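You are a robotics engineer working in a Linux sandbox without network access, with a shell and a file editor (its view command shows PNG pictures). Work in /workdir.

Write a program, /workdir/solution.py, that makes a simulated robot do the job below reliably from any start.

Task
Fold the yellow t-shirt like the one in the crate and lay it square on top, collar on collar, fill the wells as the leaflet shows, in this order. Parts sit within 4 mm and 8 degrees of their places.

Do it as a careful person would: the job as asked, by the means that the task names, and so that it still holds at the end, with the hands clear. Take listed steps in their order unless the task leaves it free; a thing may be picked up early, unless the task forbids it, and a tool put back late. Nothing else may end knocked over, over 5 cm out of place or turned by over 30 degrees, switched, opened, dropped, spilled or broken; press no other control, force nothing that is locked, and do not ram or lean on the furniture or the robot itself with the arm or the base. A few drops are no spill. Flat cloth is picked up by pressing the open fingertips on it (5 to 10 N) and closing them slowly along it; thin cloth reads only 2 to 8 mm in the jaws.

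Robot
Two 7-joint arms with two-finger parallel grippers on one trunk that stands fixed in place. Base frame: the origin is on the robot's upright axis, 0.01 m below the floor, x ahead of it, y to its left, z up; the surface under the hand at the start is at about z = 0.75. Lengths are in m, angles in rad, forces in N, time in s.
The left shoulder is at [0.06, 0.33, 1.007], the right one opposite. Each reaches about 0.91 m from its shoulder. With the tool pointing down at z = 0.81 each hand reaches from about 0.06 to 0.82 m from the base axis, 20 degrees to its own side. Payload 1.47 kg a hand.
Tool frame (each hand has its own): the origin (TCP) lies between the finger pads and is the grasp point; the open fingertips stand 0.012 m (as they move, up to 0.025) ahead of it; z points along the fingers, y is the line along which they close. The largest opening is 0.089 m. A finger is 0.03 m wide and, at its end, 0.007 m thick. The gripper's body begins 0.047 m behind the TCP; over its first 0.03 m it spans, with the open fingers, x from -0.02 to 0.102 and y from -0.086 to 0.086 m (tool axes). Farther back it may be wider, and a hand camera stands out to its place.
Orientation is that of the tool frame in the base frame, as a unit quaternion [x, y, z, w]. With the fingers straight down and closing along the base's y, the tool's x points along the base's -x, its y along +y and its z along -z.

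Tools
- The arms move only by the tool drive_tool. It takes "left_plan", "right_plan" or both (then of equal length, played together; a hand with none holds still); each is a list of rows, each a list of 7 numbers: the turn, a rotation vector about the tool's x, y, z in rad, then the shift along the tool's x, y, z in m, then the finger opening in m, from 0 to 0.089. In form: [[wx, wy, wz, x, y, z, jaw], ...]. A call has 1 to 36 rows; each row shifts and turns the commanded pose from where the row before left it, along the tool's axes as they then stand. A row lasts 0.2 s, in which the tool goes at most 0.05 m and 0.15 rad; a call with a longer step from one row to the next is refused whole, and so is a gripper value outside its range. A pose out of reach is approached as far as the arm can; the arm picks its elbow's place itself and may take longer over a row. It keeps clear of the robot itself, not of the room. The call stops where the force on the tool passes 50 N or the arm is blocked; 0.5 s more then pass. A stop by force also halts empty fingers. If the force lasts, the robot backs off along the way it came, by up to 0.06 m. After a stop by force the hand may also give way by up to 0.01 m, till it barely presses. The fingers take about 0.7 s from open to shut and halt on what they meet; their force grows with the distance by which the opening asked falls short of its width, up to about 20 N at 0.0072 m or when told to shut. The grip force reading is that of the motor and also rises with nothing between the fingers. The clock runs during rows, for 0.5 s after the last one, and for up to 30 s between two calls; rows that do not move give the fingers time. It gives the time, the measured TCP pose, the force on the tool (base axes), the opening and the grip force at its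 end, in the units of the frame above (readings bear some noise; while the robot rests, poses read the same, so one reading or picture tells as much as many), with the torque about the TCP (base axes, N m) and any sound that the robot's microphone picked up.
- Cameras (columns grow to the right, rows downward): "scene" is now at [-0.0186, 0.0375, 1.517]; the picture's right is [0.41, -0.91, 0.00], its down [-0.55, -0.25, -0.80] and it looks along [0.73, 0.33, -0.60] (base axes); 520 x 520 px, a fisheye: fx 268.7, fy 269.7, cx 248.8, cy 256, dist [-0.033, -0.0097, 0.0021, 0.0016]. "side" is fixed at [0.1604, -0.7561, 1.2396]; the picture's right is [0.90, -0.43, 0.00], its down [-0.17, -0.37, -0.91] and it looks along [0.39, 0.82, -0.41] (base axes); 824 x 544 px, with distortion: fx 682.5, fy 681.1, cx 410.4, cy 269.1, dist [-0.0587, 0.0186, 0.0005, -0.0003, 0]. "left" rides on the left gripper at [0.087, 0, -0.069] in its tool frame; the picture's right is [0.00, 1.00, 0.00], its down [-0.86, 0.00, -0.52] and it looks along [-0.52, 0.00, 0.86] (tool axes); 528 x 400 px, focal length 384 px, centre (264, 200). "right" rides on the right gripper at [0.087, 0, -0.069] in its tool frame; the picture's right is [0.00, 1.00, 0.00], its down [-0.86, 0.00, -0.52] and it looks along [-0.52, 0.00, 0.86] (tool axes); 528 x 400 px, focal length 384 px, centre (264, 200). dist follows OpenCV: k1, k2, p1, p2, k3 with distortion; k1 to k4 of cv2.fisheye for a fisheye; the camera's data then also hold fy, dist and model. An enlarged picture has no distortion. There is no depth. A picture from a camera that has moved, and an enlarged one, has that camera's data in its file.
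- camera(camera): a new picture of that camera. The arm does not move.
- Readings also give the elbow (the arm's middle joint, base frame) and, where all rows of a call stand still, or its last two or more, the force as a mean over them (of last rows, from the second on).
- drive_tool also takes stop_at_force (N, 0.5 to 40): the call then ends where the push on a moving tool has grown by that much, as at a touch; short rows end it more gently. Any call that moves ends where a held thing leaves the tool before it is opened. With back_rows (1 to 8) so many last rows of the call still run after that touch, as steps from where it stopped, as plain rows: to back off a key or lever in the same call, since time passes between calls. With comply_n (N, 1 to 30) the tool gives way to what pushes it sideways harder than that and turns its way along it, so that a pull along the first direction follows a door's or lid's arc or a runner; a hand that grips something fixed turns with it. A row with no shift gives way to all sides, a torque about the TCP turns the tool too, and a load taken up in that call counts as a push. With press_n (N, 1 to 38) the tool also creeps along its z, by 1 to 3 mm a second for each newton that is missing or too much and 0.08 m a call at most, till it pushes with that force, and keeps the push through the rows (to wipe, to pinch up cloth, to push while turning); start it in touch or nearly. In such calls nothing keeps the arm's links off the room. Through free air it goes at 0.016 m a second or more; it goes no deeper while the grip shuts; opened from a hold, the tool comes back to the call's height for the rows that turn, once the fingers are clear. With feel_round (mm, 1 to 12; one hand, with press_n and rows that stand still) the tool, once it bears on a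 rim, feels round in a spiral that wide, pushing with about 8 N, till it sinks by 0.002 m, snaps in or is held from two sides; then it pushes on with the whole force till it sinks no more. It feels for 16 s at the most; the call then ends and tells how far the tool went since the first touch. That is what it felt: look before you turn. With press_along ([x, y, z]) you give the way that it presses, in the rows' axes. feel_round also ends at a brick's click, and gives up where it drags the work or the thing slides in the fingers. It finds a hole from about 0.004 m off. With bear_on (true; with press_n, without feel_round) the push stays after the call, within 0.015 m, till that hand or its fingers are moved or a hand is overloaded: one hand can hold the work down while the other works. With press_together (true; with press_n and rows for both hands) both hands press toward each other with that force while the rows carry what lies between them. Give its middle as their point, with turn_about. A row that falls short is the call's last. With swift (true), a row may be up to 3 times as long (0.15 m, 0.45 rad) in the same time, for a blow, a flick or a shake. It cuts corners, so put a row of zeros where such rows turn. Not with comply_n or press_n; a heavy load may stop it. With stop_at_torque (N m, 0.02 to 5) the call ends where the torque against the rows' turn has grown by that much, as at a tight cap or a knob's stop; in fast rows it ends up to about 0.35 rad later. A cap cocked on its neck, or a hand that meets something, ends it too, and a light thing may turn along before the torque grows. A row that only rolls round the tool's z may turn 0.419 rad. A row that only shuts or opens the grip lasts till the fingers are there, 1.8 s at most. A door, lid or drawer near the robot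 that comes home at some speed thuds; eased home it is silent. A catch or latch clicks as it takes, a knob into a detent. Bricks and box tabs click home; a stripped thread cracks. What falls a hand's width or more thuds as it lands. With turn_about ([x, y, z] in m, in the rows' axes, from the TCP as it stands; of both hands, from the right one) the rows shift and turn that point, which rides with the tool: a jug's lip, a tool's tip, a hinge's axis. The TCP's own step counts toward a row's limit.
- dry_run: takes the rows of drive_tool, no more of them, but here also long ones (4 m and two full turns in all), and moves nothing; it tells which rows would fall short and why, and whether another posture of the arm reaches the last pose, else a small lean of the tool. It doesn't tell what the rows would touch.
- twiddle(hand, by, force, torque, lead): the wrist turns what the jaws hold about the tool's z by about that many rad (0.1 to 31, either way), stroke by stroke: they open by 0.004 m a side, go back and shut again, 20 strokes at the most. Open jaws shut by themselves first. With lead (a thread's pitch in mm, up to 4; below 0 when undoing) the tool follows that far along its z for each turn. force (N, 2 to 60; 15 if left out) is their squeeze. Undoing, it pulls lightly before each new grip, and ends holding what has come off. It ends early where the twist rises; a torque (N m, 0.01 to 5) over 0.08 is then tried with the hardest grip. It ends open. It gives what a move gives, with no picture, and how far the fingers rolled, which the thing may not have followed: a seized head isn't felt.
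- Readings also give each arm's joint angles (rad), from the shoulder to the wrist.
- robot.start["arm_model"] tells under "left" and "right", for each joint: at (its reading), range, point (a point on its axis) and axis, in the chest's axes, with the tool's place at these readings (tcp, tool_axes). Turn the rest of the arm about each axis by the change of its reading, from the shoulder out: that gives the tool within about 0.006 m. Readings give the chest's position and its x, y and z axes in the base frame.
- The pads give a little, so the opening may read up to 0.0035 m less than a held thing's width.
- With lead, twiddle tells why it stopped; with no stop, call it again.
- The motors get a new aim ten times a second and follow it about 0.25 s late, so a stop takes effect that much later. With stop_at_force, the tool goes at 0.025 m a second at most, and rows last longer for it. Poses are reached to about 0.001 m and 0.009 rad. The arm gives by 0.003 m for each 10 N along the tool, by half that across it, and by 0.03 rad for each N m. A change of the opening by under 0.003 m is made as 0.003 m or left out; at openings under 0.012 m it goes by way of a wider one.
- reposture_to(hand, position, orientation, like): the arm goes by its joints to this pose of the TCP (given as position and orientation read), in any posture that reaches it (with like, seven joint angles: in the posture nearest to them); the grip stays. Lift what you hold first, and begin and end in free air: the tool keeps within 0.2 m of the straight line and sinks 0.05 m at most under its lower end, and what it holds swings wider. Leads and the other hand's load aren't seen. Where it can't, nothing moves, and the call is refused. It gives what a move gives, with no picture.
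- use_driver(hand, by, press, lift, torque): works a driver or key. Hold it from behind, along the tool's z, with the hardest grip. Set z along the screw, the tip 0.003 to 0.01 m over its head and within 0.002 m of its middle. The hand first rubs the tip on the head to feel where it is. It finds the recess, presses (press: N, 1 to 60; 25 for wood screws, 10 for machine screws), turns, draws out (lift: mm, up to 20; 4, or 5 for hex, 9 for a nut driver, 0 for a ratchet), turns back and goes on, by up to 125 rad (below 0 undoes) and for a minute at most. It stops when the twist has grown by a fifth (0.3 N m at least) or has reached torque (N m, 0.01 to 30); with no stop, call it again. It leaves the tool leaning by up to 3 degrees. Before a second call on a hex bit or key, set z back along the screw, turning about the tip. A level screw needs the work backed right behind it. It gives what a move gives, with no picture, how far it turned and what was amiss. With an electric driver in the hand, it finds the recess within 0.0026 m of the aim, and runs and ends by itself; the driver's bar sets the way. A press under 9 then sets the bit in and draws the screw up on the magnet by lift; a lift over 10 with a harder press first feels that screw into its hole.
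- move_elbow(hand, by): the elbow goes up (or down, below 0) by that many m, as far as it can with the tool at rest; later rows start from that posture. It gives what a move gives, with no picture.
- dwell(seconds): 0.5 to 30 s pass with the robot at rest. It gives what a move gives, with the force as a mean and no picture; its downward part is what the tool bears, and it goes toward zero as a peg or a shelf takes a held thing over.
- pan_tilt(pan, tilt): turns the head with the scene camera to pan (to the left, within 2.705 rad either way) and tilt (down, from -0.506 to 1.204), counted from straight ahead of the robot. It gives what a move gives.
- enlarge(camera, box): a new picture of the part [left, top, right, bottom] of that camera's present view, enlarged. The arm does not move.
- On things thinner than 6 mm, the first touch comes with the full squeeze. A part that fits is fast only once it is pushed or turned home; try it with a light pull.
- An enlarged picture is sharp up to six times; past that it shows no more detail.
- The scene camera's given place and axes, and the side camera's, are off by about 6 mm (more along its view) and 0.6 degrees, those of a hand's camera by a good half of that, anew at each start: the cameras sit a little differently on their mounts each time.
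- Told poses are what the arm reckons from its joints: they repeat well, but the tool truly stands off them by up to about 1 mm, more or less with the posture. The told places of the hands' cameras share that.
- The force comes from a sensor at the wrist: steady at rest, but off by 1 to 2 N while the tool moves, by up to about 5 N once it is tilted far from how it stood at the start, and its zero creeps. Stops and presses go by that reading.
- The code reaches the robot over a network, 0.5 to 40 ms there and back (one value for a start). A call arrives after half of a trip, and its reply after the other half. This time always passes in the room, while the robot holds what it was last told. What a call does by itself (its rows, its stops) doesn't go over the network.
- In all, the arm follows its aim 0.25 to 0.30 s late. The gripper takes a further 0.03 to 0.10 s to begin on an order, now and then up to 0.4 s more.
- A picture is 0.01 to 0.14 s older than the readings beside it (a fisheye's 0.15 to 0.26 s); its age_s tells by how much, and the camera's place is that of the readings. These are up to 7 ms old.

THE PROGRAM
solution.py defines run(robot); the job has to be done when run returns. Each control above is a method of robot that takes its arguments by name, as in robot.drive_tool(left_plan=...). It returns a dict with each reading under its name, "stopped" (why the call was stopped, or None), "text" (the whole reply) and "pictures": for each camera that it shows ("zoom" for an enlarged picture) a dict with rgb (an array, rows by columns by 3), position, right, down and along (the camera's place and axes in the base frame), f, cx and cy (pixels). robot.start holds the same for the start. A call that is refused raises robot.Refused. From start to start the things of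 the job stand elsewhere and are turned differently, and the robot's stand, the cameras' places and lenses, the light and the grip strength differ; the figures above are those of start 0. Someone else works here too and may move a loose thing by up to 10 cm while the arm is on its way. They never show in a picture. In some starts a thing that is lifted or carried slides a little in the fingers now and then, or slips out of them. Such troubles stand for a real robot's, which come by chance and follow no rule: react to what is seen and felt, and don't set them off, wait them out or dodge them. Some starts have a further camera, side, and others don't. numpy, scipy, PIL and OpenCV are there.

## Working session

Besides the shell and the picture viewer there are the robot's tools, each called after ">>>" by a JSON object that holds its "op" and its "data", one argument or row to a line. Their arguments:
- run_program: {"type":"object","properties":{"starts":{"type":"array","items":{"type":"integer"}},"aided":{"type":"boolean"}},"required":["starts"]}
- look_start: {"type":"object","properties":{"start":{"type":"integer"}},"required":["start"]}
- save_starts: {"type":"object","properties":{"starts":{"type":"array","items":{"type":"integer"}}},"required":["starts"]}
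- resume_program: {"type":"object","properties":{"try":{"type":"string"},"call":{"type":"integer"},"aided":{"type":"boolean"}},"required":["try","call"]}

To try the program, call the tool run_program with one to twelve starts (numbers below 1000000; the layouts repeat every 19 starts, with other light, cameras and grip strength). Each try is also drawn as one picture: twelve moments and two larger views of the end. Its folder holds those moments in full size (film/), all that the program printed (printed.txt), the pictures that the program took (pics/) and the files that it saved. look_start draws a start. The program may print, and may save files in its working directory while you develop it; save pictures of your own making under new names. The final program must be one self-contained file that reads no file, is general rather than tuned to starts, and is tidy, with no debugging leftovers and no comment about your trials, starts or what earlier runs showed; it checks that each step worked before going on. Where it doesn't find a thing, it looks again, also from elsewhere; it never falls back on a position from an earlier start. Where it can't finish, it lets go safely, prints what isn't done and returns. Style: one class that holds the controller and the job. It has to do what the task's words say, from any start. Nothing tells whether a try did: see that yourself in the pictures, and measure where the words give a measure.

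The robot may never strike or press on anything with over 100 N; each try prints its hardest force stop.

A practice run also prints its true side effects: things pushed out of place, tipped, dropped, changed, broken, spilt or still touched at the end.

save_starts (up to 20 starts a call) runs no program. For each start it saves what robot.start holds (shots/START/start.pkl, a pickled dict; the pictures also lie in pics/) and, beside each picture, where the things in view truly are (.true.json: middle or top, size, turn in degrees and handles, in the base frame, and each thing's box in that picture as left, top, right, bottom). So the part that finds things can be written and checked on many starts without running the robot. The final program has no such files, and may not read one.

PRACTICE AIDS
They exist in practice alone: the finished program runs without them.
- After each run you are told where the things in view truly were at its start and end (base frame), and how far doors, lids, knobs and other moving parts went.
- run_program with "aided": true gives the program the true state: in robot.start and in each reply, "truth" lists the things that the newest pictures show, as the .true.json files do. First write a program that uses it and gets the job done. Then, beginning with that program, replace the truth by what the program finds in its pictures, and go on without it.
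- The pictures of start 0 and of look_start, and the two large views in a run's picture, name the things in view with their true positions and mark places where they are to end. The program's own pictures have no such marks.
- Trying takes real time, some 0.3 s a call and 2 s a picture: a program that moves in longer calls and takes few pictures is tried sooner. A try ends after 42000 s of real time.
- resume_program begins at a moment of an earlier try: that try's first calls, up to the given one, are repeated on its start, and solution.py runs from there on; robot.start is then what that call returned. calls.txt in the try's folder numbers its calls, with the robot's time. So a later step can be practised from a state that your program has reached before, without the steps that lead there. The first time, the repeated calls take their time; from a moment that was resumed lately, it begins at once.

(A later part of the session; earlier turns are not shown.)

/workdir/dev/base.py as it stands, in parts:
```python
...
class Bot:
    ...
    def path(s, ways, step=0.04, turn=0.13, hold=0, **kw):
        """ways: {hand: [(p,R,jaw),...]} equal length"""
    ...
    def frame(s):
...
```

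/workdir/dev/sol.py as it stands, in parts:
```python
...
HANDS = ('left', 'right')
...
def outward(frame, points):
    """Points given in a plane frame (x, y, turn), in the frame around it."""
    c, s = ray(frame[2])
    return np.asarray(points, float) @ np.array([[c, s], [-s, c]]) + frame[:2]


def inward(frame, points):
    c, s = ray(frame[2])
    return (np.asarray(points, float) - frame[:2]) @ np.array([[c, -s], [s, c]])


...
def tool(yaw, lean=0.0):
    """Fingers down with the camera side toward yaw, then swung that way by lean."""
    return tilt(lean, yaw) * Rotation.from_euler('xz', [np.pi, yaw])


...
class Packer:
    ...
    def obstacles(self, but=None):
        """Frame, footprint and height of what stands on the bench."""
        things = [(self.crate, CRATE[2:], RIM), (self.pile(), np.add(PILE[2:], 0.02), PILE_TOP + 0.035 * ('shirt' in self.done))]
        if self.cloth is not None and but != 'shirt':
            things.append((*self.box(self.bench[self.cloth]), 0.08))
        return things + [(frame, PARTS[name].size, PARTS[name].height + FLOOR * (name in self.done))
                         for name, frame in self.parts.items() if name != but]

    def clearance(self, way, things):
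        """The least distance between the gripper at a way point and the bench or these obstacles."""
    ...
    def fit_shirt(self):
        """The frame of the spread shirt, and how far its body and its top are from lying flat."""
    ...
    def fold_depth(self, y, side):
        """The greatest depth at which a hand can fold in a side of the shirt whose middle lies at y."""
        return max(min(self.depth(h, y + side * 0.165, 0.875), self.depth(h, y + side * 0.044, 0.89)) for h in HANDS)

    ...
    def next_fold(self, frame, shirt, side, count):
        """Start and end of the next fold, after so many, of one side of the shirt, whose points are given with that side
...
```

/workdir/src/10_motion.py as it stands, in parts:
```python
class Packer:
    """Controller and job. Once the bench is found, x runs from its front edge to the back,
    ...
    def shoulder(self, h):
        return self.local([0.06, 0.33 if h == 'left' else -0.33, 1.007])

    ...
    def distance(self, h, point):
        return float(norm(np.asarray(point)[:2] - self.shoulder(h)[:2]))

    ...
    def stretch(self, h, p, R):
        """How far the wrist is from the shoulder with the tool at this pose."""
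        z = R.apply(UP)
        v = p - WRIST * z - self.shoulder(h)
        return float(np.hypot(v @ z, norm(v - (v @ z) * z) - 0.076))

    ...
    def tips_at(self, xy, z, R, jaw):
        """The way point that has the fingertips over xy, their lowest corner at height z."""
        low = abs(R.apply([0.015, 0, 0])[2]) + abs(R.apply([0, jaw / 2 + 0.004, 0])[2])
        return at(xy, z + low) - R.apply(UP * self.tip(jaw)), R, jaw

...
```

```bash
cd /workdir && cat src/60_job.py src/40_clothsee.py
```

```text
    # ------------------------------------------------------------------ the job

    def withdraw(self):
        """Put down whatever is still held, open the hands and take them out of the way."""
        laden = [h for h in HANDS if h in self.holding and self.width(h) > self.jaw[h] + 0.0006][:1]
        for h in set(HANDS) - self.parked - set(laden):
            self.release(h, 0.014)
            self.park(h)
        for h in laden:
            tips = self.fingertips(h)
            if self.jaw[h] == 0 and (tips[2] > 0.03 or tips[0] < 0):
                self.lay_aside(h)
            self.holding.discard(h)
            self.go(h, self.shifted(h, -UP * max(0.0, self.fingertips(h)[2] - 0.02)), stop_at_force=3, slack=np.inf)
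            self.release(h, 0.014)
            self.park(h)

    def persist(self, step, *arguments, tries=4):
        """Do a step; where it goes wrong, withdraw, look at everything anew and try it again."""
        for attempt in range(tries):
            try:
                if attempt:
                    mishaps = [self.pose(h)[0][:2] for h in set(HANDS) - self.parked]
                    self.withdraw()
                    if self.line is not None:
                        self.locate_crate()
                        self.take_stock(mishaps)
                return step(*arguments)
            except (RuntimeError, self.robot.Refused) as trouble:
                if attempt == tries - 1:
                    raise
                print('Trying again:', trouble)
                self.trouble()

    def plan_bench(self):
        """Choose where to spread and halve the shirt, and where to have the crate meanwhile, for both hands to reach.
        The berths are the crate's frames along its track: to be filled, as found, out of the way, and to take the shirt."""
        def slid(x, y):
            return at(outward(self.crate, [x, y]), self.crate[2])

        def cost(plan):
            x, y, line = plan
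            short = [self.distance(h, outward(slid(x, y), [0.122, PILE[1] + SIDE[h] * 0.075])) - 0.89 for h in HANDS]
            short += [self.distance('right', (self.draw_depth(line) + 0.41, line - 0.075)) - 0.845, 5 * (wall + y + 0.169 - line)]
            return 20 * np.maximum(short, 0).sum() + 0.1 * (y != aside) + 0.3 * (y + abs(line - self.line)) + 0.2 * (x < 0) - 2 * x

        wall, shifts = self.crate[1] + CRATE[3] / 2, np.arange(0, -0.255, -0.01)
        far = np.array([self.distance('right', (0.25, wall + shift + 0.22)) for shift in shifts])
        aside = 0.0 if far[0] < 0.89 else shifts[np.argmin(abs(far - 0.84))]
        self.line = np.clip(self.shoulder('left')[1] - 0.13, wall + aside + 0.31, wall + aside + (0.31 if aside else 0.4))
        x, y, self.fold_line = min(product(np.arange(0, -0.21, -0.04), aside + np.arange(0, 0.27, 0.02),
                                           self.line + np.arange(-0.14, 0.11, 0.02)), key=cost)
        last = self.well('soap carton')
        nearer = -0.03 * (self.distance(self.nearer(last), last) > 0.81)
        self.berths = dict(fill=slid(nearer, 0), home=slid(0, 0), aside=slid(0, aside), bend=slid(0, y), load=slid(x, y))
        self.note('PLAN', aside, x, y, self.line, self.fold_line, cost((x, y, self.fold_line)))

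    def make_room(self):
        """Move aside the parts that are in the way, and the crate if need be."""
        self.observe((0.22, self.berths['home'][1] + 0.6))
        if not self.parts:
            self.take_stock()
        for name in sorted(self.parts, key=lambda name: self.parts[name][1]):
            if self.intrusion(name, self.parts[name][:2]) > 0:
                self.move_part(name, self.free_spot(name, self.parts[name][:2]))
        self.slide_crate(self.berths['aside'])

    def pack_shirt(self):
        if not self.folded:
            if norm(self.crate[:2] - self.berths['aside'][:2]) > 0.025 or self.cloth is None:
                self.fetch_shirt()
                self.bring_crate(self.berths['aside'])
            self.fold_sides(self.unfold())
            self.fold_in_half()
        self.bring_crate(self.berths['load'])
        self.lay_on_pile()
        self.check_pile()
        self.done.append('shirt')

    def bring_crate(self, berth):
        """Slide the crate to a berth, going along the bench only at the depth at which it was found."""
        self.locate_crate()
        home = self.berths['home']
        ys = [inward(home, frame[:2])[1] for frame in (self.crate, berth)]
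        for y in ys if abs(ys[0] - ys[1]) > 0.02 else ():
            self.persist(self.slide_crate, at(outward(home, [0, y]), home[2]))
        self.persist(self.slide_crate, berth)

    def return_crate(self):
        if self.berths:
            self.bring_crate(self.berths['fill'])
        self.berths = {}

    def fill_wells(self):
        for name in PARTS:
            if name not in self.done:
                self.move_part(name)
                self.done.append(name)
                self.parts[name] = self.well(name)
                if not self.sits(name):
                    raise RuntimeError('the %s does not sit in its well' % name)

    def work(self):
        self.persist(self.survey, tries=3)
        self.plan_bench()
        self.persist(self.make_room, tries=8)
        self.persist(self.pack_shirt, tries=self.V.get('tries', 4))
        self.return_crate()
        self.persist(self.fill_wells, tries=14)

    def run(self):
        for step in self.work, self.withdraw, self.return_crate, self.withdraw:
            try:
                step()
            except (RuntimeError, self.robot.Refused) as trouble:
                print('Stopped:', trouble)
        missing = [name for name in ('shirt', *PARTS) if name not in self.done]
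        print('Not packed: ' + ', '.join(missing) if missing else 'The crate is packed.')

    # ------------------------------------------------------------------ seeing the shirt

    def cloth_in(self, shots):
        """Mask of the largest piece of shirt that the pictures show on the bench, or None. Glare beside yellow counts as yellow."""
        votes, count, places = 0.0, 0.0, at(self.bench, 0.005)
        for shot in shots:
            tint = colours(cv2.GaussianBlur(shot['rgb'], (0, 0), 0.8))
            yellow, glare = (self.sample(shot, tint[name].astype(np.float32), places) for name in ('yellow', 'glare'))
            seen = self.sample(shot, self.unhidden(shot), places) > 0.99
            votes = votes + seen * (yellow + glare * (cv2.blur(yellow, (41, 41)) > 0.05) * (self.bench[..., 0] < HEM))
            count = count + seen
        mask = (votes > 0.6 * count) & (self.bench[..., 0] > 0) & (beyond(self.crate, CRATE[2:], self.bench) > 0.012)
        pieces = blobs(cv2.morphologyEx(mask.astype(np.uint8), cv2.MORPH_OPEN, disc(1)))
        return binary_fill_holes(pieces[0]) if pieces and pieces[0].sum() * CELL ** 2 > 0.012 else None

    def observe(self, middle, distance=0.6):
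        """Map the shirt on the bench from two sides. Gives the points that it covers."""
        aims = [np.add(middle, [0, side * 0.2 * distance]) for side in (1, -1)]
        self.shots = [self.look('left', aim, distance, -self.bearing('left', aim)) for aim in aims]
        cloth = self.cloth_in(self.shots)
        if cloth is None:
            raise RuntimeError('the shirt is nowhere in sight')
        self.cloth = cloth
        return self.bench[cloth]

    def print_shows(self, point):
        """Whether the head sees the shirt's print near a point."""
        point = self.axes.apply(point) + self.origin
        way = point - [0, 0, 1.52]
        self.robot.pan_tilt(pan=heading(way), tilt=float(np.arctan2(-way[2], norm(way[:2]))))
        shot = self.robot.enlarge(camera='scene', box=[205, 205, 305, 305])['pictures']['zoom']
        v = np.array([shot['right'], shot['down'], shot['along']]) @ (point - shot['position'])
        tint = colours(cv2.GaussianBlur(shot['rgb'], (0, 0), 1.5))
        near = norm((np.argwhere(tint['red'] | tint['green'])[:, ::-1] - [shot['cx'], shot['cy']]) * v[2] / shot['f'] - v[:2]) < 0.07
        self.note('print', near.sum() * (v[2] / shot['f']) ** 2 * 1e4)
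        return near.sum() * (v[2] / shot['f']) ** 2 > 0.0001

    def tints(self, places, plain):
        """Where among places the last pictures show the shirt's yellow and its print's red, going by a plain part of it.
        Where the sun bleaches the picture, yellow cannot be told from wood and is left out."""
        rgb = np.array([cv2.GaussianBlur(self.sample(shot, shot['rgb'], places), (0, 0), 1) for shot in self.shots])
        seen = np.array([cv2.erode(self.sample(shot, self.unhidden(shot), places), disc(3)) > 0.99 for shot in self.shots])
        yellow, red = (np.log(rgb + 4.0) @ weights for weights in ([-1.5, 2.5, -1], [1, -1.2, 0.2]))
        clear = seen & (rgb[..., 2] < 160)
        return (((yellow > np.median([0.37, *yellow[plain & clear]]) - 0.2) & clear).any(0),
                ((red > np.median(red[plain & seen]) + 0.24) & seen).any(0))

    def face_up(self):
        """Whether the last pictures show the print on the shirt."""
        inner = cv2.erode(self.cloth.astype(np.uint8), disc(10)) > 0
        return self.tints(at(self.bench, 0.005), inner)[1][inner].sum() > BERRIES

    def find_packet(self):
        """The frame of the folded shirt."""
        self.folded = False
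        cloth = self.observe((0.16, self.fold_line), 0.45)
        frame, size = self.box(cloth)
        self.note('PACKET', frame, size, len(cloth) * CELL ** 2 / np.prod(size))
        if abs(size - PILE[2:]).max() > 0.04 or len(cloth) * CELL ** 2 < 0.82 * np.prod(size):
            raise RuntimeError('the halves do not lie on each other')
        self.folded = True
        return frame

    def inspect_pile(self):
        """How far the cloth passes the pile's edges, [[far, left], [near, right]], and the points of its print's red."""
        pile, z, XY = self.pile(), PILE_TOP + 0.014, grid([-0.22, -0.22], [0.22, 0.22], CELL)
        self.shots = [self.look(self.nearer(pile), pile[:2], 0.45, turn, 0.0, z) for turn in (0.6, -0.6)]
        yellow, red = self.tints(at(outward(pile, XY), z), norm(XY) < 0.09)
        yellow |= beyond(np.zeros(3), PILE[2:], XY) < -0.01
        cloth = XY[blobs(cv2.morphologyEx(yellow.astype(np.uint8), cv2.MORPH_OPEN, disc(2)))[0]]
        berries = XY[red & (norm(XY) < 0.08)]
        over = np.array([cloth.max(0), -cloth.min(0)]) - np.divide(PILE[2:], 2) - 1.5 * CELL
        self.note('OVER', over.ravel(), len(berries) * CELL ** 2, np.median(berries, 0))
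        return over, berries

    def find_hem(self, limit):
        """The frame of the strip's hem, as the hands see it beyond a depth while they hold the shoulders over it."""
        self.shots = [self.picture(h) for h in HANDS]
        mask = 0
        for shot in self.shots:
            yellow = colours(cv2.GaussianBlur(shot['rgb'], (0, 0), 1.5))['yellow'].astype(np.uint8)
            fingers = (np.array([[-0.1, 0.08], [0.1, 1.0]]) * shot['f'] + shot['centre']).astype(int)
            mask = mask | self.sample(shot, cv2.rectangle(yellow, *fingers.tolist(), 0, -1), at(self.bench, 0.012))
        mask &= (self.bench[..., 0] > limit) & (beyond(self.crate, CRATE[2:], self.bench) > 0.012)
        pieces = [piece for piece in blobs(cv2.morphologyEx(mask, cv2.MORPH_OPEN, disc(4))) if piece.sum() * CELL ** 2 > 0.0005]
        if not pieces:
            raise RuntimeError('the hem does not show')
        cloth = self.bench[np.any(pieces, 0)]
        ys = cloth[:, 1].mean() + np.linspace(-0.05, 0.05, 11)
        slope = np.polyfit(ys, [np.max(cloth[:, 0] * (abs(cloth[:, 1] - y) < 0.005)) for y in ys], 1)[0]
        frame = at(cloth.mean(0), np.clip(-0.7 * slope, -0.25, 0.25))
        x, y = inward(frame, cloth).T
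        end = np.percentile(x, 98)
        return at(outward(frame, [end, np.percentile(y[x > end - 0.05], [1, 99]).mean()]), frame[2])

    def outside(self, points):
        """How far points lie outside the shirt as it was last mapped; below 0 inside it."""
        out, inside = (cv2.distanceTransform(m.astype(np.uint8), cv2.DIST_L2, 5) for m in (~self.cloth, self.cloth))
        index = ((points - self.bench[0, 0]) / CELL).astype(np.float32)
        return CELL * cv2.remap(out - inside, index[None, :, ::-1], None, cv2.INTER_LINEAR, borderMode=cv2.BORDER_REPLICATE)[0]

    def fit_shirt(self):
        """The frame of the spread shirt, and how far its body and its top are from lying flat."""
        half = np.concatenate([np.linspace(a, b, int(norm(b - a) / 0.01), endpoint=False) for a, b in zip(SHIRT, SHIRT[1:])])
        edge = np.concatenate([half, half * [1, -1]])
        body = edge[:, 0] > -0.24
        cloth = self.bench[self.cloth]

        def fit(turn):
            x, y = inward(np.array([0, 0, turn]), cloth).T
            hem = np.percentile(x, 99)
            start = at(outward(np.array([0, 0, turn]), [hem, y[x > hem - 0.2].mean()]), turn)
            frame = least_squares(lambda v: self.outside(outward(start + v - 1, edge[body])), np.ones(3),
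                                  loss='soft_l1', f_scale=0.003, diff_step=0.003).x - 1 + start
            off = abs(self.outside(outward(frame, edge)))
            return frame, np.percentile(off[body], 95), np.percentile(off[~body], 90)

        return min(map(fit, (0.0, -0.3, -0.6)), key=lambda result: result[1])

    @staticmethod
    def corner(cloth, tip, inset=0.008):
        """Where and with what heading of the tool to pinch a corner of the cloth."""
        out = unit(tip - cloth[norm(cloth - tip) < 0.05].mean(0))
        return tip - inset * out, wrap(heading(out) + np.pi / 2, np.pi)

    def inland(self, point):
        """The direction that leads from a point of the shirt's edge into it."""
        cloth = self.bench[self.cloth]
        return unit(cloth[np.argsort(norm(cloth - point))[:600]].mean(0) - point)

    def cuffs(self, cloth):
        """Where and how to pinch the cuffs of a shirt that was spread by two tips, or None. They are those two if the hem
        lies broad across the far side. If one tip lies there, well off the middle, the shirt was held by a diagonal."""
        left, right = (cloth[np.argmax(cloth @ [-0.3, side])] for side in (1, -1))
        x, y = inward(at((left + right) / 2, heading(left - right) - np.pi / 2), cloth).T
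        far = x > x.max() - 0.05
        if norm(left - right) < 0.45 or x.max() < 0.11:
            return None
        if np.ptp(y[far]) < 0.28:
            side = np.sign(y[far].mean())
            tip = np.argmax(x + 0.25 * side * y)
            if abs(y[tip]) < 0.05 or (side < 0 and self.distance('right', cloth[tip]) > 1.02):
                return None
            left, right = (cloth[tip], right) if side > 0 else (left, cloth[tip])
        return dict(left=self.corner(cloth, left), right=self.corner(cloth, right))

    @staticmethod
    def loose_end(cloth):
        """Where and how to pinch the end that sticks farthest out of a heap."""
        out = cloth - cloth.mean(0)
        tip = cloth[np.argmax(norm(out) + 0.3 * out[:, 1])]
        lobe = norm(cloth - tip) < 0.06
        way = ray(heading(out[lobe & (norm(out) > norm(out[lobe]).max() - 0.024)].mean(0)) - 0.06)
        return cloth.mean(0) + way * ((out[lobe] @ way).max() - 0.013), wrap(heading(way) + np.pi / 2, np.pi)

    def fan_tips(self, cloth):
        """Where and how to pinch the apex of the fanned shirt and the end of its nearest long lobe."""
        apex = cloth[cloth[:, 1].argmax()]
        away, angle = norm(cloth - apex), np.arctan2(cloth[:, 0] - apex[0], apex[1] - cloth[:, 1])
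        angles = np.arange(-1.2, 1.2, 0.01)
        reach = np.array([away[abs(angle - a) < 0.01].max(initial=0) for a in angles])
        long = np.minimum(np.where(reach == maximum_filter1d(reach, 9), 0.45, 0.495), away.max() - 0.035)
        cuff = cloth[np.argmax(away * (angle < angles[np.argmax(reach > long)] + 0.07))]
        return dict(left=self.corner(cloth, apex), right=self.corner(cloth, cuff))

    @staticmethod
    def box(cloth):
        """Frame and size of the smallest rectangle round the cloth that lies roughly along the bench's axes."""
        boxes = []
        for turn in np.arange(-0.5, 0.5, 0.01):
            low, high = np.percentile(inward(np.array([0, 0, turn]), cloth), [0.5, 99.5], axis=0)
            boxes.append((np.prod(high - low), turn, outward(np.array([0, 0, turn]), (low + high) / 2), high - low))
        _, turn, middle, size = min(boxes)
        return at(middle, turn), size
```

```bash
cd /workdir && cat src/30_parts.py
```

```text
    # ------------------------------------------------------------------ handling the parts and the crate

    def well(self, name):
        return at(outward(self.crate, PARTS[name].well[:2]), self.crate[2])

    def pile(self):
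        return at(outward(self.crate, PILE[:2]), self.crate[2])

    def obstacles(self, but=None):
        """Frame, footprint and height of what stands on the bench."""
        things = [(self.crate, CRATE[2:], RIM), (self.pile(), np.add(PILE[2:], 0.02), PILE_TOP + 0.035 * ('shirt' in self.done))]
        if self.cloth is not None and but != 'shirt':
            things.append((*self.box(self.bench[self.cloth]), 0.08))
        return things + [(frame, PARTS[name].size, PARTS[name].height + FLOOR * (name in self.done))
                         for name, frame in self.parts.items() if name != but]

    def clearance(self, way, things):
        """The least distance between the gripper at a way point and the bench or these obstacles."""
        p, R, jaw = way
        hull = [(x, side * (jaw / 2 + y), z) for x in (-0.016, 0, 0.016) for side in (1, -1)
                for y, z in ((0, self.tip(jaw)), (0.008, self.tip(jaw)), (0.014, 0), (0.024, -0.022), (0.041, -0.047))]
        hull += [(x, y, z) for y in (-0.04, 0, 0.04)
                 for x, z in ((-0.02, -0.047), (0.04, -0.047), (0.102, -0.047), (0.115, -0.075), (-0.04, -0.08), (-0.045, -0.12))]
        hull = p + R.apply(hull)
        return np.min([hull[:, 2]] + [np.maximum(beyond(frame, size, hull[:, :2]), hull[:, 2] - top) for frame, size, top in things])

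    def grip_way(self, name, xy, base, yaw, lean, play):
        """The way point that has the fingers round the upper end of a part standing at xy."""
        part = PARTS[name]
        R = tool(yaw, lean)
        pads = self.tips_at(xy, base + max(part.height - 0.04, 0.029), R, part.size[-1])[0] + R.apply(UP * 0.006)
        return at(xy, pads[2]) - R.apply(UP * 0.006), R, min(part.size[-1] + play, WIDE)

    def plan_grip(self, name, goal, base):
        """The hand, the lean, and the tool's headings at a part and at its goal that suit best, or None."""
        plans, things = [], self.obstacles(name)
        for h in HANDS:
            for lean in np.arange(0, 1.1, 0.1):
                ends = []
                for frame, z, play in ((self.parts[name], 0.0, 0.022), (goal, base, 0.01)):
                    options = [(9.0, 0.0)]
                    for yaw in frame[2] + np.arange(0, 6.28, np.pi / (1 if len(PARTS[name].size) > 1 else 12)):
                        turn = abs(wrap(yaw - self.bearing(h, frame)))
                        way = self.grip_way(name, frame[:2], z, yaw, lean, play)
                        if turn < 2.3 and self.stretch(h, *way[:2]) < WRIST_REACH - 0.008:
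                            options.append((0.1 * turn + 150 * max(0.0, (0.001 if z else 0.008) - self.clearance(way, things)), yaw))
                    ends.append(min(options))
                plans.append((ends[0][0] + ends[1][0] + lean + self.distance(h, goal), h, lean, ends[0][1], ends[1][1]))
        return min(plans)[1:] if min(plans)[0] < 4 else None

    def confirm(self, name, shots, within):
        """The frame in which close pictures show a part, if that is near enough to where it was."""
        frame = self.find_top(name, shots, self.parts[name])
        if frame is None:
            self.ruled_out.append(self.parts[name])
        if frame is None or norm(frame[:2] - self.parts[name][:2]) > within:
            raise RuntimeError('the %s is not where it was' % name)
        return frame

    def pick(self, name, h, yaw, lean):
        """Close a hand on a part, after a last look from just above it."""
        p, R, _ = self.grip_way(name, self.parts[name][:2], 0.0, yaw, lean, 0.022)
        self.travel({h: (p + UP * 0.1, R, WIDE)})
        self.confirm(name, [self.picture(h)], 0.005)
        self.grasp(name, h, p, R, PARTS[name].size[-1])

    def grasp(self, name, h, p, R, width):
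        self.go(h, (p + UP * 0.045, R, width + 0.022))
        if self.go(h, (p, R, width + 0.022), stop_at_force=4) or not self.arrived(h, (p, R)):
            self.note('ROUND', self.pose(h)[0] - p, self.last[h + '_wrist_force'], self.last['stopped'])
            raise RuntimeError('the fingers do not get round the ' + name)
        self.go(h, (p, R, width + 0.006), (p, R, width - 0.005), rest=1)
        self.note('grip', name, h, R.apply(UP), self.width(h), self.last[h + '_grip_force'])
        if abs(self.width(h) - width) > 0.004:
            raise RuntimeError('the %s is not in the fingers' % name)
        self.holding.add(h)

    def route(self, name, start, goal):
        """Points, with heights, that take a part to its goal as low as may be."""
        vias = np.vstack([grid([0.03, -0.53], [0.42, 0.64], 0.02).reshape(-1, 2), (start + goal) / 2])
        share = np.linspace(0, 1, 60)[:, None, None]
        path = np.concatenate([start + share * (vias - start), vias + share * (goal - vias)])
        room = norm(PARTS[name].size) / 2 + 0.015
        tops = np.max([top * (beyond(frame, size, path) < room) for frame, size, top in self.obstacles(name)], 0)
        best = np.argmin(8 * tops.max(0) + norm(vias - start) + norm(vias - goal) + 0.01 * norm(vias - vias[-1]))
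        path, tops = path[:, best], tops[:, best]
        steps = np.unique(np.cumsum(norm(np.diff(path, axis=0))) // 0.02, return_index=True)[1]
        return at(path, (tops - 2 * norm(path - path[:, None])).max(1) + 0.013)[[*steps, -1]]

    def carry(self, name, h, goal, yaws, lean, higher=0.0):
        start = self.parts[name][:2]
        path = self.route(name, start, goal[:2])
        ends = (self.bearing(h, xy) + wrap(yaw - self.bearing(h, xy)) for xy, yaw in zip((start, goal), yaws))
        self.go(h, *(self.grip_way(name, p[:2], p[2] + higher, yaw, lean, -0.005) for p, yaw in zip(path, np.linspace(*ends, len(path)))), step=0.03)

    def seat(self, name, h, goal, yaw, lean):
        """Lower the held part into its well; where it meets the edge, try again a little to the side."""
        def way(offset, z):
            return self.grip_way(name, goal[:2] + offset, z, yaw, lean, -0.005)

        def height():
            return self.pose(h)[0][2] - way(0, 0.0)[0][2]

        rings = [0.0014 * ring * ray(yaw + np.pi * (i // 2 / (3 * ring) + i % 2 + 1)) for ring in (1, 2) for i in range(6 * ring)]
        jams = 0
        for offset in [np.zeros(2)] + rings:
            self.go(h, way(offset, STRIP + 0.006), rest=1)
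            if not self.go(h, way(offset, STRIP - 0.007), step=0.0012, stop_at_force=2.5) or height() < STRIP - 0.004:
                self.go(h, way(offset, FLOOR - 0.003), step=0.002, stop_at_force=7)
                self.note('seated', offset, height(), self.last[h + '_wrist_force'])
                if height() < STRIP - 0.009:
                    return True
                jams += 1
            blocked = height() > STRIP + 0.003
            self.note('rim', offset, height())
            self.go(h, way(offset, max(height(), STRIP) + 0.006))
            if blocked or jams == 3:
                break
        return False

    def release(self, h, play):
        self.holding.discard(h)
        self.go(h, self.shifted(h, 0, min(self.width(h) + play, WIDE)), rest=1)
        self.go(h, self.shifted(h, UP * 0.06), step=0.03, slack=np.inf)

    def set_down(self, name, h, goal, way):
        p, R, jaw = way
        self.go(h, (p + UP * 0.018, R, jaw), step=0.03)
        self.go(h, (p - UP * 0.005, R, jaw), step=0.002, stop_at_force=3)
        self.parts[name] = goal
        self.release(h, 0.014)

    def awkwardness(self, h, way, things):
        """How badly a way point suits an arm, for its reach, the turn of its wrist and the room round the gripper."""
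        p, R, _ = way
        ahead = (p - R.apply(UP * WRIST) - self.shoulder(h))[:2] @ ray(self.bearing(h, p))
        turn = abs(self.yaw_of(h, p, R) - self.bearing(h, p))
        short = self.stretch(h, p, R) - WRIST_REACH + 0.01, 0.18 - ahead, turn - 2.7, 0.002 - self.clearance(way, things)
        return 150 * np.maximum(short, 0).sum() + 0.03 * turn ** 2 + 1 + R.apply(UP)[2] + abs(R.apply([0, 1, 0])[2])

    def plan_recovery(self, name, middle, turn, goal):
        """The hand, the width to grip, and way points to take a fallen part and to put it down at a goal:
        upright or, if the arm cannot turn it so far, on its side."""
        part, things, plans = PARTS[name], self.obstacles(name), []

        def way(middle, turn, yaw, lean, width):
            R, up = turn * tool(yaw, lean), max(part.height / 2 - 0.03, 0.004) * np.clip(4 * np.cos(lean) + 0.7, 0, 1)
            return middle + turn.apply(UP * up) - R.apply(UP * 0.006), R, width + 0.02

        for h, lean, across in product(HANDS, np.arange(-2.4, 2.5, 0.12), range(len(part.size))):
            width, depth = part.size[across - 1], part.size[across]
            takes, puts = [], []
            for yaw, lift in product(np.arange(0, 6.28, np.pi / (1 if len(part.size) > 1 else 24)), (0, 0.005, 0.01, 0.014)):
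                take = way(middle + UP * lift, turn, yaw + across * np.pi / 2, lean, width)
                if take[1].apply(UP)[2] < -0.35:
                    takes.append((self.awkwardness(h, take, things) + 40 * lift, take))
            for yaw, tipped in product(self.bearing(h, goal) + np.arange(-2.4, 2.5, 0.3), (0, 0.13, 0.26, np.pi / 2)):
                z = (part.height * np.cos(tipped) + depth * np.sin(tipped)) / 2
                put = way(at(goal[:2], z), tilt(-tipped * np.sign(lean), yaw), yaw, lean, width)
                if put[1].apply(UP)[2] < -0.35:
                    lengthwise = (tipped > 1) * abs(np.cos(yaw - self.bearing(h, goal)))
                    puts.append((self.awkwardness(h, put, things) + min(2 * tipped, 1.5) + lengthwise, put))
            if takes and puts:
                (cost, take), (more, put) = (min(options, key=lambda option: option[0]) for options in (takes, puts))
                plans.append((cost + more, h, width, take, put))
        cost, *plan = min(plans, key=lambda plan: plan[0])
        self.note('RECOVER', cost, plan[0], plan[2][1].apply(UP), plan[3][1].apply(UP), (plan[3][1] * plan[2][1].inv() * turn).apply(UP), goal)
        if cost > 4:
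            raise RuntimeError('there is no way to grip the ' + name)
        return plan

    def recover(self, name, middle, turn):
        """Take a part from however it lies or stands and set it upright on a free spot."""
        self.parts[name] = at(middle[:2], heading(turn.apply([1, 0, 0])))
        foot, upright = middle - UP * PARTS[name].height / 2, turn.apply(UP)[2] > 0.99
        if upright and norm(foot - at(self.well(name)[:2], FLOOR)) < 0.004:
            self.done.append(name)
        elif not upright or foot[2] > 0.006 or beyond(self.crate, CRATE[2:], foot[:2]) < 0:
            goal = self.free_spot(name, (0.05, middle[1]))
            h, width, (p, R, _), (q, S, _) = self.plan_recovery(name, middle, turn, goal)
            self.travel({h: (p + UP * 0.1, R, WIDE)})
            self.grasp(name, h, p, R, width)
            self.go(h, self.shifted(h, UP * 0.09), step=0.02)
            self.travel({h: (q + UP * 0.03, S, self.jaw[h])})
            self.set_down(name, h, goal, (q, S, self.jaw[h]))
            if (S * R.inv() * turn).apply(UP)[2] < 0.5:
                raise RuntimeError('the %s still lies on its side' % name)

    def intrusion(self, name, points):
        """How far a part standing at these points reaches into the room that the shirt and the crate need."""
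        rooms = [(np.array([0.3, self.line + 0.06, 0.0]), (0.8, 0.88))]
        for a, b in pairwise(self.berths.values()):
            rooms += [(frame, np.add(CRATE[2:], 0.016)) for frame in np.linspace(a, b, 4)[1:] if norm(a - b) > 0]
        return norm(PARTS[name].size) / 2 - np.min([beyond(frame, size, points) for frame, size in rooms], 0)

    def free_spot(self, name, near, lasting=True):
        """A place on the bench for a part that is clear of everything and, if it is to last, of the work to come."""
        spots = grid([0.05, -0.53], [0.36, 0.74], 0.01).reshape(-1, 2)
        room = np.min([beyond(frame, size, spots) for frame, size, _ in self.obstacles(name)], 0)
        cost = norm(spots - near) - 30 * np.minimum(room, 0.062)
        cost += 100 * np.maximum(self.intrusion(name, spots), -0.01) if self.berths and lasting else 0.0
        cost += 10 * np.min([[max(0.78, self.distance(h, spot), self.distance(h, self.parts[name])) for spot in spots] for h in HANDS], 0)
        return at(spots[cost.argmin()], 0.0)

    def plan_move(self, name, goal, base):
        """Like plan_grip; where no grip serves both ends, the part is first set down between the arms."""
        if self.plan_grip(name, goal, base) is None:
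            between = self.free_spot(name, (0.05, np.mean([self.shoulder(h)[1] for h in HANDS])), lasting=False)
            if self.plan_grip(name, between, 0.0):
                self.move_part(name, between)
        plan = self.plan_grip(name, goal, base)
        if plan is None:
            raise RuntimeError('there is no way to grip the ' + name)
        return plan

    def move_part(self, name, goal=None):
        """One attempt to take a part to a place on the bench or, without one, into its well."""
        base = FLOOR if goal is None else 0.0
        h = self.plan_move(name, self.well(name) if base else goal, base)[0]
        if base:
            goal = self.locate_well(name, h)
        views = [self.look(h, self.parts[name][:2], 0.27, turn, 0.25, PARTS[name].height) for turn in (1.2, -1.2)]
        self.parts[name] = self.confirm(name, views, 0.03)
        h, lean, *yaws = self.plan_move(name, goal, base)
        frame = self.parts[name]
        self.pick(name, h, yaws[0], lean)
        self.carry(name, h, goal, yaws, lean)
        if not base:
            return self.set_down(name, h, goal, self.grip_way(name, goal[:2], 0.0, yaws[1], lean, -0.005))
        if not self.seat(name, h, goal, yaws[1], lean):
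            self.parts[name] = goal
            self.carry(name, h, frame, yaws[::-1], lean, 0.02)
            self.set_down(name, h, frame, self.grip_way(name, frame[:2], 0.0, yaws[0], lean, -0.005))
            raise RuntimeError('the %s does not go into its well' % name)
        self.release(h, 0.011)

    def locate_well(self, name, h):
        for _ in range(2):
            shots = [self.look(h, self.well(name)[:2], 0.3, turn, 0.0, STRIP) for turn in (1.2, -1.2)]
            empty = [other for other in PARTS if other not in self.done][:2]
            wells = outline(*((*np.subtract(PARTS[other].well[:2], PARTS[name].well[:2]), *PARTS[other].well[2:]) for other in empty))
            frame, score = next(self.matches(shots, {STRIP: wells}, self.well(name), 0.01, cell=0.0007))
            self.note('well', name, frame - self.well(name), score)
            if score > 0.35:
                self.crate = self.crate + frame - self.well(name)
                return frame
            self.locate_crate()
        raise RuntimeError('the well of the %s does not show' % name)

    def sits(self, name):
        """Whether a part is seen to stand on the floor of its well."""
        well = self.well(name)
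        shots = [self.look(self.nearer(well), well[:2], 0.27, turn, slant, FLOOR + PARTS[name].height) for turn, slant in ((0.6, 0), (0, 0.6))]
        frame = self.find_top(name, shots, well, FLOOR)
        self.note('sits', name, None if frame is None else frame - well)
        return frame is not None and norm(frame[:2] - well[:2]) < 0.005

    def wall_grip(self, h, place, yaw, frames):
        """Way points that have a hand on a place of the crate's wall with the crate in each of these frames, or None."""
        for lean in np.arange(0, 1.0, 0.05):
            ways = [self.tips_at(outward(frame, place), 0.013, tool(frame[2] + yaw, lean), 0.0) for frame in frames]
            if max(self.stretch(h, *way[:2]) for way in ways) < WRIST_REACH - 0.008:
                return ways
        return None

    def crate_grip(self, goal):
        """The hand on the wall, and way points from where the crate is toward a goal, as far as the hands reach."""
        hole, way = PARTS['coffee tin'].well, goal - self.crate
        near, left = np.add(CRATE[2:], CRATE_INSIDE[2:]) / [-4, 4]
        for share in np.arange(1, min(0.9, 0.03 / norm(way[:2])), -0.1):
            frames = self.crate, self.crate + share * way
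            ways = dict(left=self.wall_grip('left', (hole[0], left), 0.0, frames),
                        right=[self.tips_at(outward(frame, hole[:2]), 0.014, tool(frame[2]), 0.026) for frame in frames])
            if ways['left'] and max(self.stretch('right', *pin[:2]) for pin in ways['right']) < WRIST_REACH:
                return 'left', ways
        for h in HANDS:
            grip = ((0.0, left), 0.0) if abs(way[1]) > 0.5 * abs(way[0]) else ((near, -0.02), -OUTWARD[h])
            ways = self.wall_grip(h, *grip, (self.crate, self.crate + min(1.0, 0.07 / norm(way[:2])) * way))
            if ways:
                return h, {h: ways}
        raise RuntimeError('the crate is out of reach')

    def slide_crate(self, goal):
        """Slide the crate to a frame, with one hand on its wall and the fingers of the other in a well."""
        for _ in range(7):
            if norm(self.crate[:2] - goal[:2]) < 0.012:
                return
            h, ways = self.crate_grip(goal)
            self.travel({k: (w[0][0] + UP * 0.035, w[0][1], 0.024 if k == h else 0.014) for k, w in ways.items()})
            if self.move({k: [(*w[0][:2], self.jaw[k])] for k, w in ways.items()}, 0.004, stop_at_force=5):
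                raise RuntimeError('the fingers do not get a hold on the crate')
            self.move({k: w[:1] for k, w in ways.items()}, rest=1)
            if not 0.004 < self.width(h) < 0.012:
                raise RuntimeError("the crate's wall is not in the fingers")
            stuck = self.move({k: w[1:] for k, w in ways.items()}, stop_at_force=18)
            self.note('slid', self.crate, stuck, [self.last[k + '_wrist_force'] for k in ways])
            self.move({k: [self.shifted(k, UP * z, 0.022) for z in (0, 0, 0.05)] for k in ways}, 0.03)
            self.crate = self.crate + at((self.pose(h)[0] - ways[h][0][0])[:2], 0.0)
            self.locate_crate()
            if stuck:
                break
        raise RuntimeError('the crate does not slide')
```

```bash
cd /workdir && ls runs | tail -15; cat dev/sum.sh; cat dev/hooks.py dev/d8.py dev/ed.py; grep -v "^\[[0-9]*\] lead" runs/051_2011/log.txt | cut -c1-220 | tail -40
```

```text
047_start2011
048_start2011
049_start2011
051_start2000
051_start2006
051_start2011
051_start2012
051_start2013
051_start2015
051_start2017
051_start2018
051_start2033
051_start2035
051_start5052
051_start6074
cd /workdir; for d in runs/$1_start*; do echo "== ${d#*start} L$((${d#*start}%19)) $(grep -c FIT $d/log.txt)"; grep -E "${2:-Trying|Stopped|  AT|STRIP|OVER|BOXTRUE|ROUND|MOVED|RECOVER|Not packed|Error}" $d/log.txt | cut -c1-190 | awk '!s[$0]++'; done

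import os, pickle, time, traceback, sys
START = int(os.getcwd().split('start')[-1].split('_')[0]) if 'start' in os.getcwd() else -1
class Dev(Packer):
    V = {}; count = 0; t0 = time.time()
    def snap(self, name):
        r = self.robot.camera(camera='scene'); self.count += 1
        cv2.imwrite('c%02d_%s.png' % (self.count, name), r['pictures']['scene']['rgb'][..., ::-1])
        self.tell(name, r)
        if name == 'mid': self.dump(name)
    def tell(self, name, r):
        for t in r.get('truth') or []:
            if t['name'] == 'yellow t-shirt':
                self.keys = self.local(t['own_corners'] + [t['neck']])
                self.note('TRUE', name, '%.0fmin' % ((time.time() - self.t0) / 60), np.round(1000 * self.keys).astype(int).tolist(), t['lies_open'], 'top', t['top_z'] - self.origin[2])
                if name == 'end': self.note('BOXTRUE', np.round(1000 * inward(self.pile(), self.local(t['corners'] + [t['neck']])[:, :2])).astype(int).tolist())
    def dump(self, name):
        pickle.dump({k: v for k, v in self.__dict__.items() if k not in ('robot', 'bench', 'last')}, open('o%02d_%s.pkl' % (self.count, name), 'wb'))
    def restore(self, f):
        self.__dict__.update(pickle.load(open('/workdir/runs/' + f, 'rb')))
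        self.model = self.model or pickle.load(open('/workdir/shots/0/start.pkl', 'rb'))['arm_model']
    def end(self, name='end'):
        self.count += 1; self.tell(name, self.robot.camera(camera=self.shots[0]['hand'])); self.dump(name)
    def observe(self, *a, **k):
        P = super().observe(*a, **k); self.end('obs')
        return P
    def trouble(self):
        print('   AT', [(f.name, f.lineno) for f in traceback.extract_tb(sys.exc_info()[2])]); self.snap('trouble')
        for t in self.robot.camera(camera='right').get('truth', []) + self.robot.camera(camera='left').get('truth', []):
            if t['name'] in self.parts and norm(self.local(t['centre'])[:2] - self.parts[t['name']][:2]) > 0.004: self.note('MOVED', t['name'], self.local(t['centre']), self.parts[t['name']], t['tilt'])
    def work(self):
        try: super().work()
        except Exception: print('   AT', [(f.name, f.lineno) for f in traceback.extract_tb(sys.exc_info()[2])]); self.snap('trouble'); raise

def run(robot):
    b = Dev(robot)
    b.V = dict(rounds=9, tries=2, mid=(0.06, 0.07)[START % 2])
    b.note(b.V)
    b.run()
def sub(f,*pairs):
    s=open('/workdir/'+f).read()
    for a,b in pairs:
        assert a in s,(f,a)
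        s=s.replace(a,b)
    open('/workdir/'+f,'w').write(s)
def put(f,a,b,new):
    s=open('/workdir/'+f).read();i=s.index(a);j=s.index(b,i+1) if b else len(s)
    open('/workdir/'+f,'w').write(s[:i]+new+s[j:])grep: runs/051_2011/log.txt: No such file or directory
```

```bash
cd /workdir && grep -v "^\[[0-9]*\] lead" runs/051_start2011/log.txt | cut -c1-240 | grep -n -B12 -A4 "out of reach" | head -60; echo ======; grep -v "^\[[0-9]*\] lead" runs/051_start2018/log.txt | cut -c1-330 | tail -40
```

```text
39-[348] touch right [-0.0008 -0.0005  0.0024] 0.2
40-[349] bear right 0.0015 [ 1.4812 -1.7624  6.7   ]
41-[355] pin 5.6
42-[362] pin 6.4
43-[368] pin 6.0
44-[385] TRUE obs 30min [[370, 485, 10], [377, 155, 7], [16, 83, 16], [-1, 561, 5], [-16, 293, -81]] 0.82 top 0.0203
45-[385] BRUSHED [-0.0002  0.0003  0.0046] 0.0075
46-[390] touch left [ 0.0007 -0.0008  0.0028] 2.1
47-[392] bear left 0.0011 [-1.9401  0.31    5.4   ]
48-[403] TRUE obs 32min [[457, 484, 9], [452, 150, 6], [83, 93, 16], [82, 563, 8], [-8, 303, 1]] 0.94 top 0.0223
49-[403] FIT [0.4622 0.3124 0.0128] 0.0061 0.0196
50-[403] EDGE 1 0 -0.3628 0.2642
51:Trying again: the shirt is out of reach
52-   AT [('persist', 1605), ('pack_shirt', 1650), ('fold_sides', 1465), ('fold_over', 1421), ('level_way', 1194)]
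53-[403] TRUE trouble 32min [[457, 484, 9], [452, 150, 6], [83, 93, 16], [82, 563, 8], [-8, 303, 1]] 0.94 top 0.0223
54-[438] TRUE obs 32min [[457, 484, 9], [452, 150, 6], [83, 93, 16], [82, 563, 8], [-8, 303, 1]] 0.94 top 0.0223
55-[438] FIT [0.4622 0.3112 0.0025] 0.0062 0.0224
56-[438] EDGE 1 0 -0.3656 0.2617
57-   AT [('work', 1727), ('work', 1684), ('persist', 1605), ('pack_shirt', 1650), ('fold_sides', 1465), ('fold_over', 1421), ('level_way', 1194)]
58-[438] TRUE trouble 32min [[457, 484, 9], [452, 150, 6], [83, 93, 16], [82, 563, 8], [-8, 303, 1]] 0.94 top 0.0223
59:Stopped: the shirt is out of reach
60-Not packed: shirt, coffee tin, honey jar, nut tin, soap carton
======
left_elbow: [0.1759, 0.407, 1.2701]
right_position: [0.5766, 0.2056, 0.7921
Trying again: the right arm falls short
   AT [('persist', 1605), ('pack_shirt', 1653), ('lay_on_pile', 1553), ('pinch_abreast', 1490), ('pinch', 1223), ('touch', 1202), ('go', 289), ('move', 285)]
[947] TRUE trouble 54min [[249, -80, 9], [210, -81, 11], [153, -37, 9], [199, -147, 20], [289, -70, 5]] 0.24 top 0.0378
[952] SHORT left [ 0.0649 -0.0346  0.17  ] [ 0.0649 -0.0346  0.0319] [2.239, -0.351, -2.215, 2.466, -0.569, 0.534, 2.976] time: 951.5
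left_position: [0.4612, 0.2956, 0.7621]
left_orientation: [0.326, 0.945, -0.001, -0.002]
left_wrist_force: [-0.4, 0.0, 0.1]
left_mean force: [-0.45, -0.12, 0.12]
left_ft_torque: [-0.02, -0.05, -0.01]
left_grip_width: 0.084
left_grip_force: 0.0
left_joint angles: [2.239, -0.351, -2.215, 2.466, -0.569, 0.534, 2.976]
left_elbow: [0.1742, 0.4059, 1.2709]
right_position: [0.5767, 0.2056, 0.
   AT [('work', 1727), ('work', 1684), ('persist', 1601), ('withdraw', 1585), ('park', 360), ('glide', 343), ('move', 285)]
[952] TRUE trouble 54min [[249, -80, 9], [210, -81, 11], [154, -38, 10], [199, -147, 20], [290, -71, 4]] 0.24 top 0.0398
Stopped: the left arm falls short
[956] SHORT left [ 0.0649 -0.0346  0.17  ] [ 0.0649 -0.0346  0.0319] [2.239, -0.351, -2.215, 2.466, -0.569, 0.534, 2.976] time: 955.9
left_position: [0.4612, 0.2956, 0.7621]
left_orientation: [0.326, 0.945, -0.001, -0.002]
left_wrist_force: [-0.6, 0.0, 0.0]
left_mean force: [-0.45, -0.11, 0.03]
left_ft_torque: [-0.01, -0.07, -0.01]
left_grip_width: 0.0888
left_grip_force: 0.1
left_joint angles: [2.239, -0.351, -2.215, 2.466, -0.569, 0.534, 2.976]
left_elbow: [0.1742, 0.4059, 1.2709]
right_position: [0.5767, 0.2055, 0
Stopped: the left arm falls short
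[977] slid [ 0.0853 -0.4334  0.0223] False [[-2.6, -2.4, 1.6]]
[994] slid [ 0.1507 -0.4324  0.0286] False [[-5.4, -2.7, 1.7]]
[1014] slid [ 0.2135 -0.4306  0.0257] False [[-3.0, -2.9, 0.3]]
[1030] slid [ 0.2795 -0.4293  0.0217] False [[1.6, -3.1, -0.1]]
[1046] slid [ 0.2812 -0.3573  0.0211] False [[2.3, -3.6, 0.1]]
[1065] slid [ 0.2809 -0.2878  0.0171] False [[1.6, -3.9, 0.4]]
[1085] slid [ 0.2825 -0.2178  0.0131] False [[1.8, -3.2, -1.8]]
[1103] slid [ 0.2841 -0.1834  0.0103] False [[2.8, 2.2, 0.3]]
Not packed: shirt, coffee tin, honey jar, nut tin, soap carton
```

```bash
cd /workdir && ls runs/051_start2011/*.pkl runs/051_start2018/*.pkl runs/051_start5052/*.pkl; cat > tmp/t.py <<'E'
import sys,pickle,glob,numpy as np
sys.path.insert(0,'dev'); from sol import *
class R: pass
def load(f):
    r=R(); r.start=pickle.load(open('shots/0/start.pkl','rb')); b=Packer(r); b.__dict__.update(pickle.load(open(f,'rb'))); return b
f=sorted(glob.glob('runs/051_start2011/o*.pkl'))[-1]
b=load(f); frame=b.fit_shirt()[0]; print(frame,[b.shoulder(h) for h in HANDS])
x,y=inward(frame,b.bench[b.cloth]).T
fold=b.next_fold(frame,np.stack([x,y],1),1,0); s,e=outward(frame,fold[0]); print(s,e,[b.distance('left',p) for p in (s,e)],b.fold_depth(frame[1],1))
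for yaw in (-0.3,0,0.1,0.2,0.3):
  for lean in (0.8,0.9,1.0,1.1,1.2):
    ways=[b.tips_at(xy,0,tool(yaw,lean),0.05) for xy in (s,e)]
    print(yaw,lean,[round(b.stretch('left',*w[:2]),4) for w in ways],[round(b.clearance(w,b.obstacles('shirt')),4) for w in ways])
E
python tmp/t.py; python dev/stands.py 2>&1 | tail -5
```

```text
runs/051_start2011/o01_obs.pkl
runs/051_start2011/o02_obs.pkl
runs/051_start2011/o03_obs.pkl
runs/051_start2011/o04_obs.pkl
runs/051_start2011/o05_obs.pkl
runs/051_start2011/o06_obs.pkl
runs/051_start2011/o07_obs.pkl
runs/051_start2011/o08_obs.pkl
runs/051_start2011/o09_obs.pkl
runs/051_start2011/o11_obs.pkl
runs/051_start2018/o01_obs.pkl
runs/051_start2018/o03_obs.pkl
runs/051_start2018/o04_obs.pkl
runs/051_start2018/o05_obs.pkl
runs/051_start2018/o06_obs.pkl
runs/051_start2018/o07_obs.pkl
runs/051_start2018/o08_obs.pkl
runs/051_start2018/o09_obs.pkl
runs/051_start2018/o10_obs.pkl
runs/051_start2018/o11_obs.pkl
runs/051_start2018/o12_obs.pkl
runs/051_start2018/o13_obs.pkl
runs/051_start2018/o14_obs.pkl
runs/051_start2018/o15_obs.pkl
runs/051_start2018/o16_obs.pkl
runs/051_start2018/o17_obs.pkl
runs/051_start2018/o18_obs.pkl
runs/051_start2018/o19_obs.pkl
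runs/051_start2018/o20_obs.pkl
runs/051_start2018/o21_obs.pkl
runs/051_start2018/o22_obs.pkl
runs/051_start5052/o01_obs.pkl
runs/051_start5052/o02_obs.pkl
runs/051_start5052/o03_obs.pkl
runs/051_start5052/o05_obs.pkl
runs/051_start5052/o06_obs.pkl
runs/051_start5052/o07_obs.pkl
runs/051_start5052/o08_obs.pkl
runs/051_start5052/o09_obs.pkl
runs/051_start5052/o10_obs.pkl
runs/051_start5052/o11_obs.pkl
runs/051_start5052/o12_obs.pkl
[0.4621972  0.31122739 0.00245282] [array([-0.43022515,  0.34066991,  0.27626852]), array([-0.36508565, -0.31610771,  0.27626852])]
[0] EDGE 1 0 -0.3656 0.2617
[0.43421596 0.47401032] [0.41429077 0.35511001] [0.8746645588127263, 0.8446393612375533] 0.43421060337832973
-0.3 0.8 [0.6561, 0.6191] [np.float64(-0.0007), np.float64(-0.0007)]
-0.3 0.9 [0.6484, 0.6119] [np.float64(-0.0008), np.float64(-0.0008)]
-0.3 1.0 [0.643, 0.6075] [np.float64(-0.0008), np.float64(-0.0008)]
-0.3 1.1 [0.6398, 0.6053] [np.float64(-0.0009), np.float64(-0.0009)]
-0.3 1.2 [0.6382, 0.6045] [np.float64(-0.0009), np.float64(-0.0009)]
0 0.8 [0.6435, 0.6127] [np.float64(-0.0007), np.float64(-0.0007)]
0 0.9 [0.6368, 0.6067] [np.float64(-0.0008), np.float64(-0.0008)]
0 1.0 [0.6337, 0.6047] [np.float64(-0.0008), np.float64(-0.0008)]
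0 1.1 [0.6336, 0.6067] [np.float64(-0.0009), np.float64(-0.0009)]
0 1.2 [0.6354, 0.6127] [np.float64(-0.0009), np.float64(-0.0009)]
0.1 0.8 [0.6422, 0.6131] [np.float64(-0.0007), np.float64(-0.0007)]
0.1 0.9 [0.6359, 0.607] [np.float64(-0.0008), np.float64(-0.0008)]
0.1 1.0 [0.6334, 0.6047] [np.float64(-0.0008), np.float64(-0.0008)]
0.1 1.1 [0.6348, 0.6061] [np.float64(-0.0009), np.float64(-0.0009)]
0.1 1.2 [0.6396, 0.6102] [np.float64(-0.0009), np.float64(-0.0009)]
0.2 0.8 [0.6422, 0.6147] [np.float64(-0.0007), np.float64(-0.0007)]
0.2 0.9 [0.6359, 0.6082] [np.float64(-0.0008), np.float64(-0.0008)]
0.2 1.0 [0.6334, 0.605] [np.float64(-0.0008), np.float64(-0.0008)]
0.2 1.1 [0.6349, 0.6047] [np.float64(-0.0009), np.float64(-0.0009)]
0.2 1.2 [0.6398, 0.6059] [np.float64(-0.0009), np.float64(-0.0009)]
0.3 0.8 [0.6434, 0.6177] [np.float64(-0.0007), np.float64(-0.0007)]
0.3 0.9 [0.6367, 0.6107] [np.float64(-0.0008), np.float64(-0.0008)]
0.3 1.0 [0.6336, 0.6066] [np.float64(-0.0008), np.float64(-0.0008)]
0.3 1.1 [0.6337, 0.6048] [np.float64(-0.0009), np.float64(-0.0009)]
0.3 1.2 [0.6357, 0.6043] [np.float64(-0.0009), np.float64(-0.0009)]
14 (-2 -39 32 -36 -34)x7:5068
15 (6 -35 38 -42 -28)x7:5069
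16 (-6 -44 33 -37 -32)x7:5070
17 (2 -35 16 -37 -50)x6:5071 (47 -19 17 -67 -28)x1:5052
18 (-5 -46 35 -40 -31)x7:5072
```

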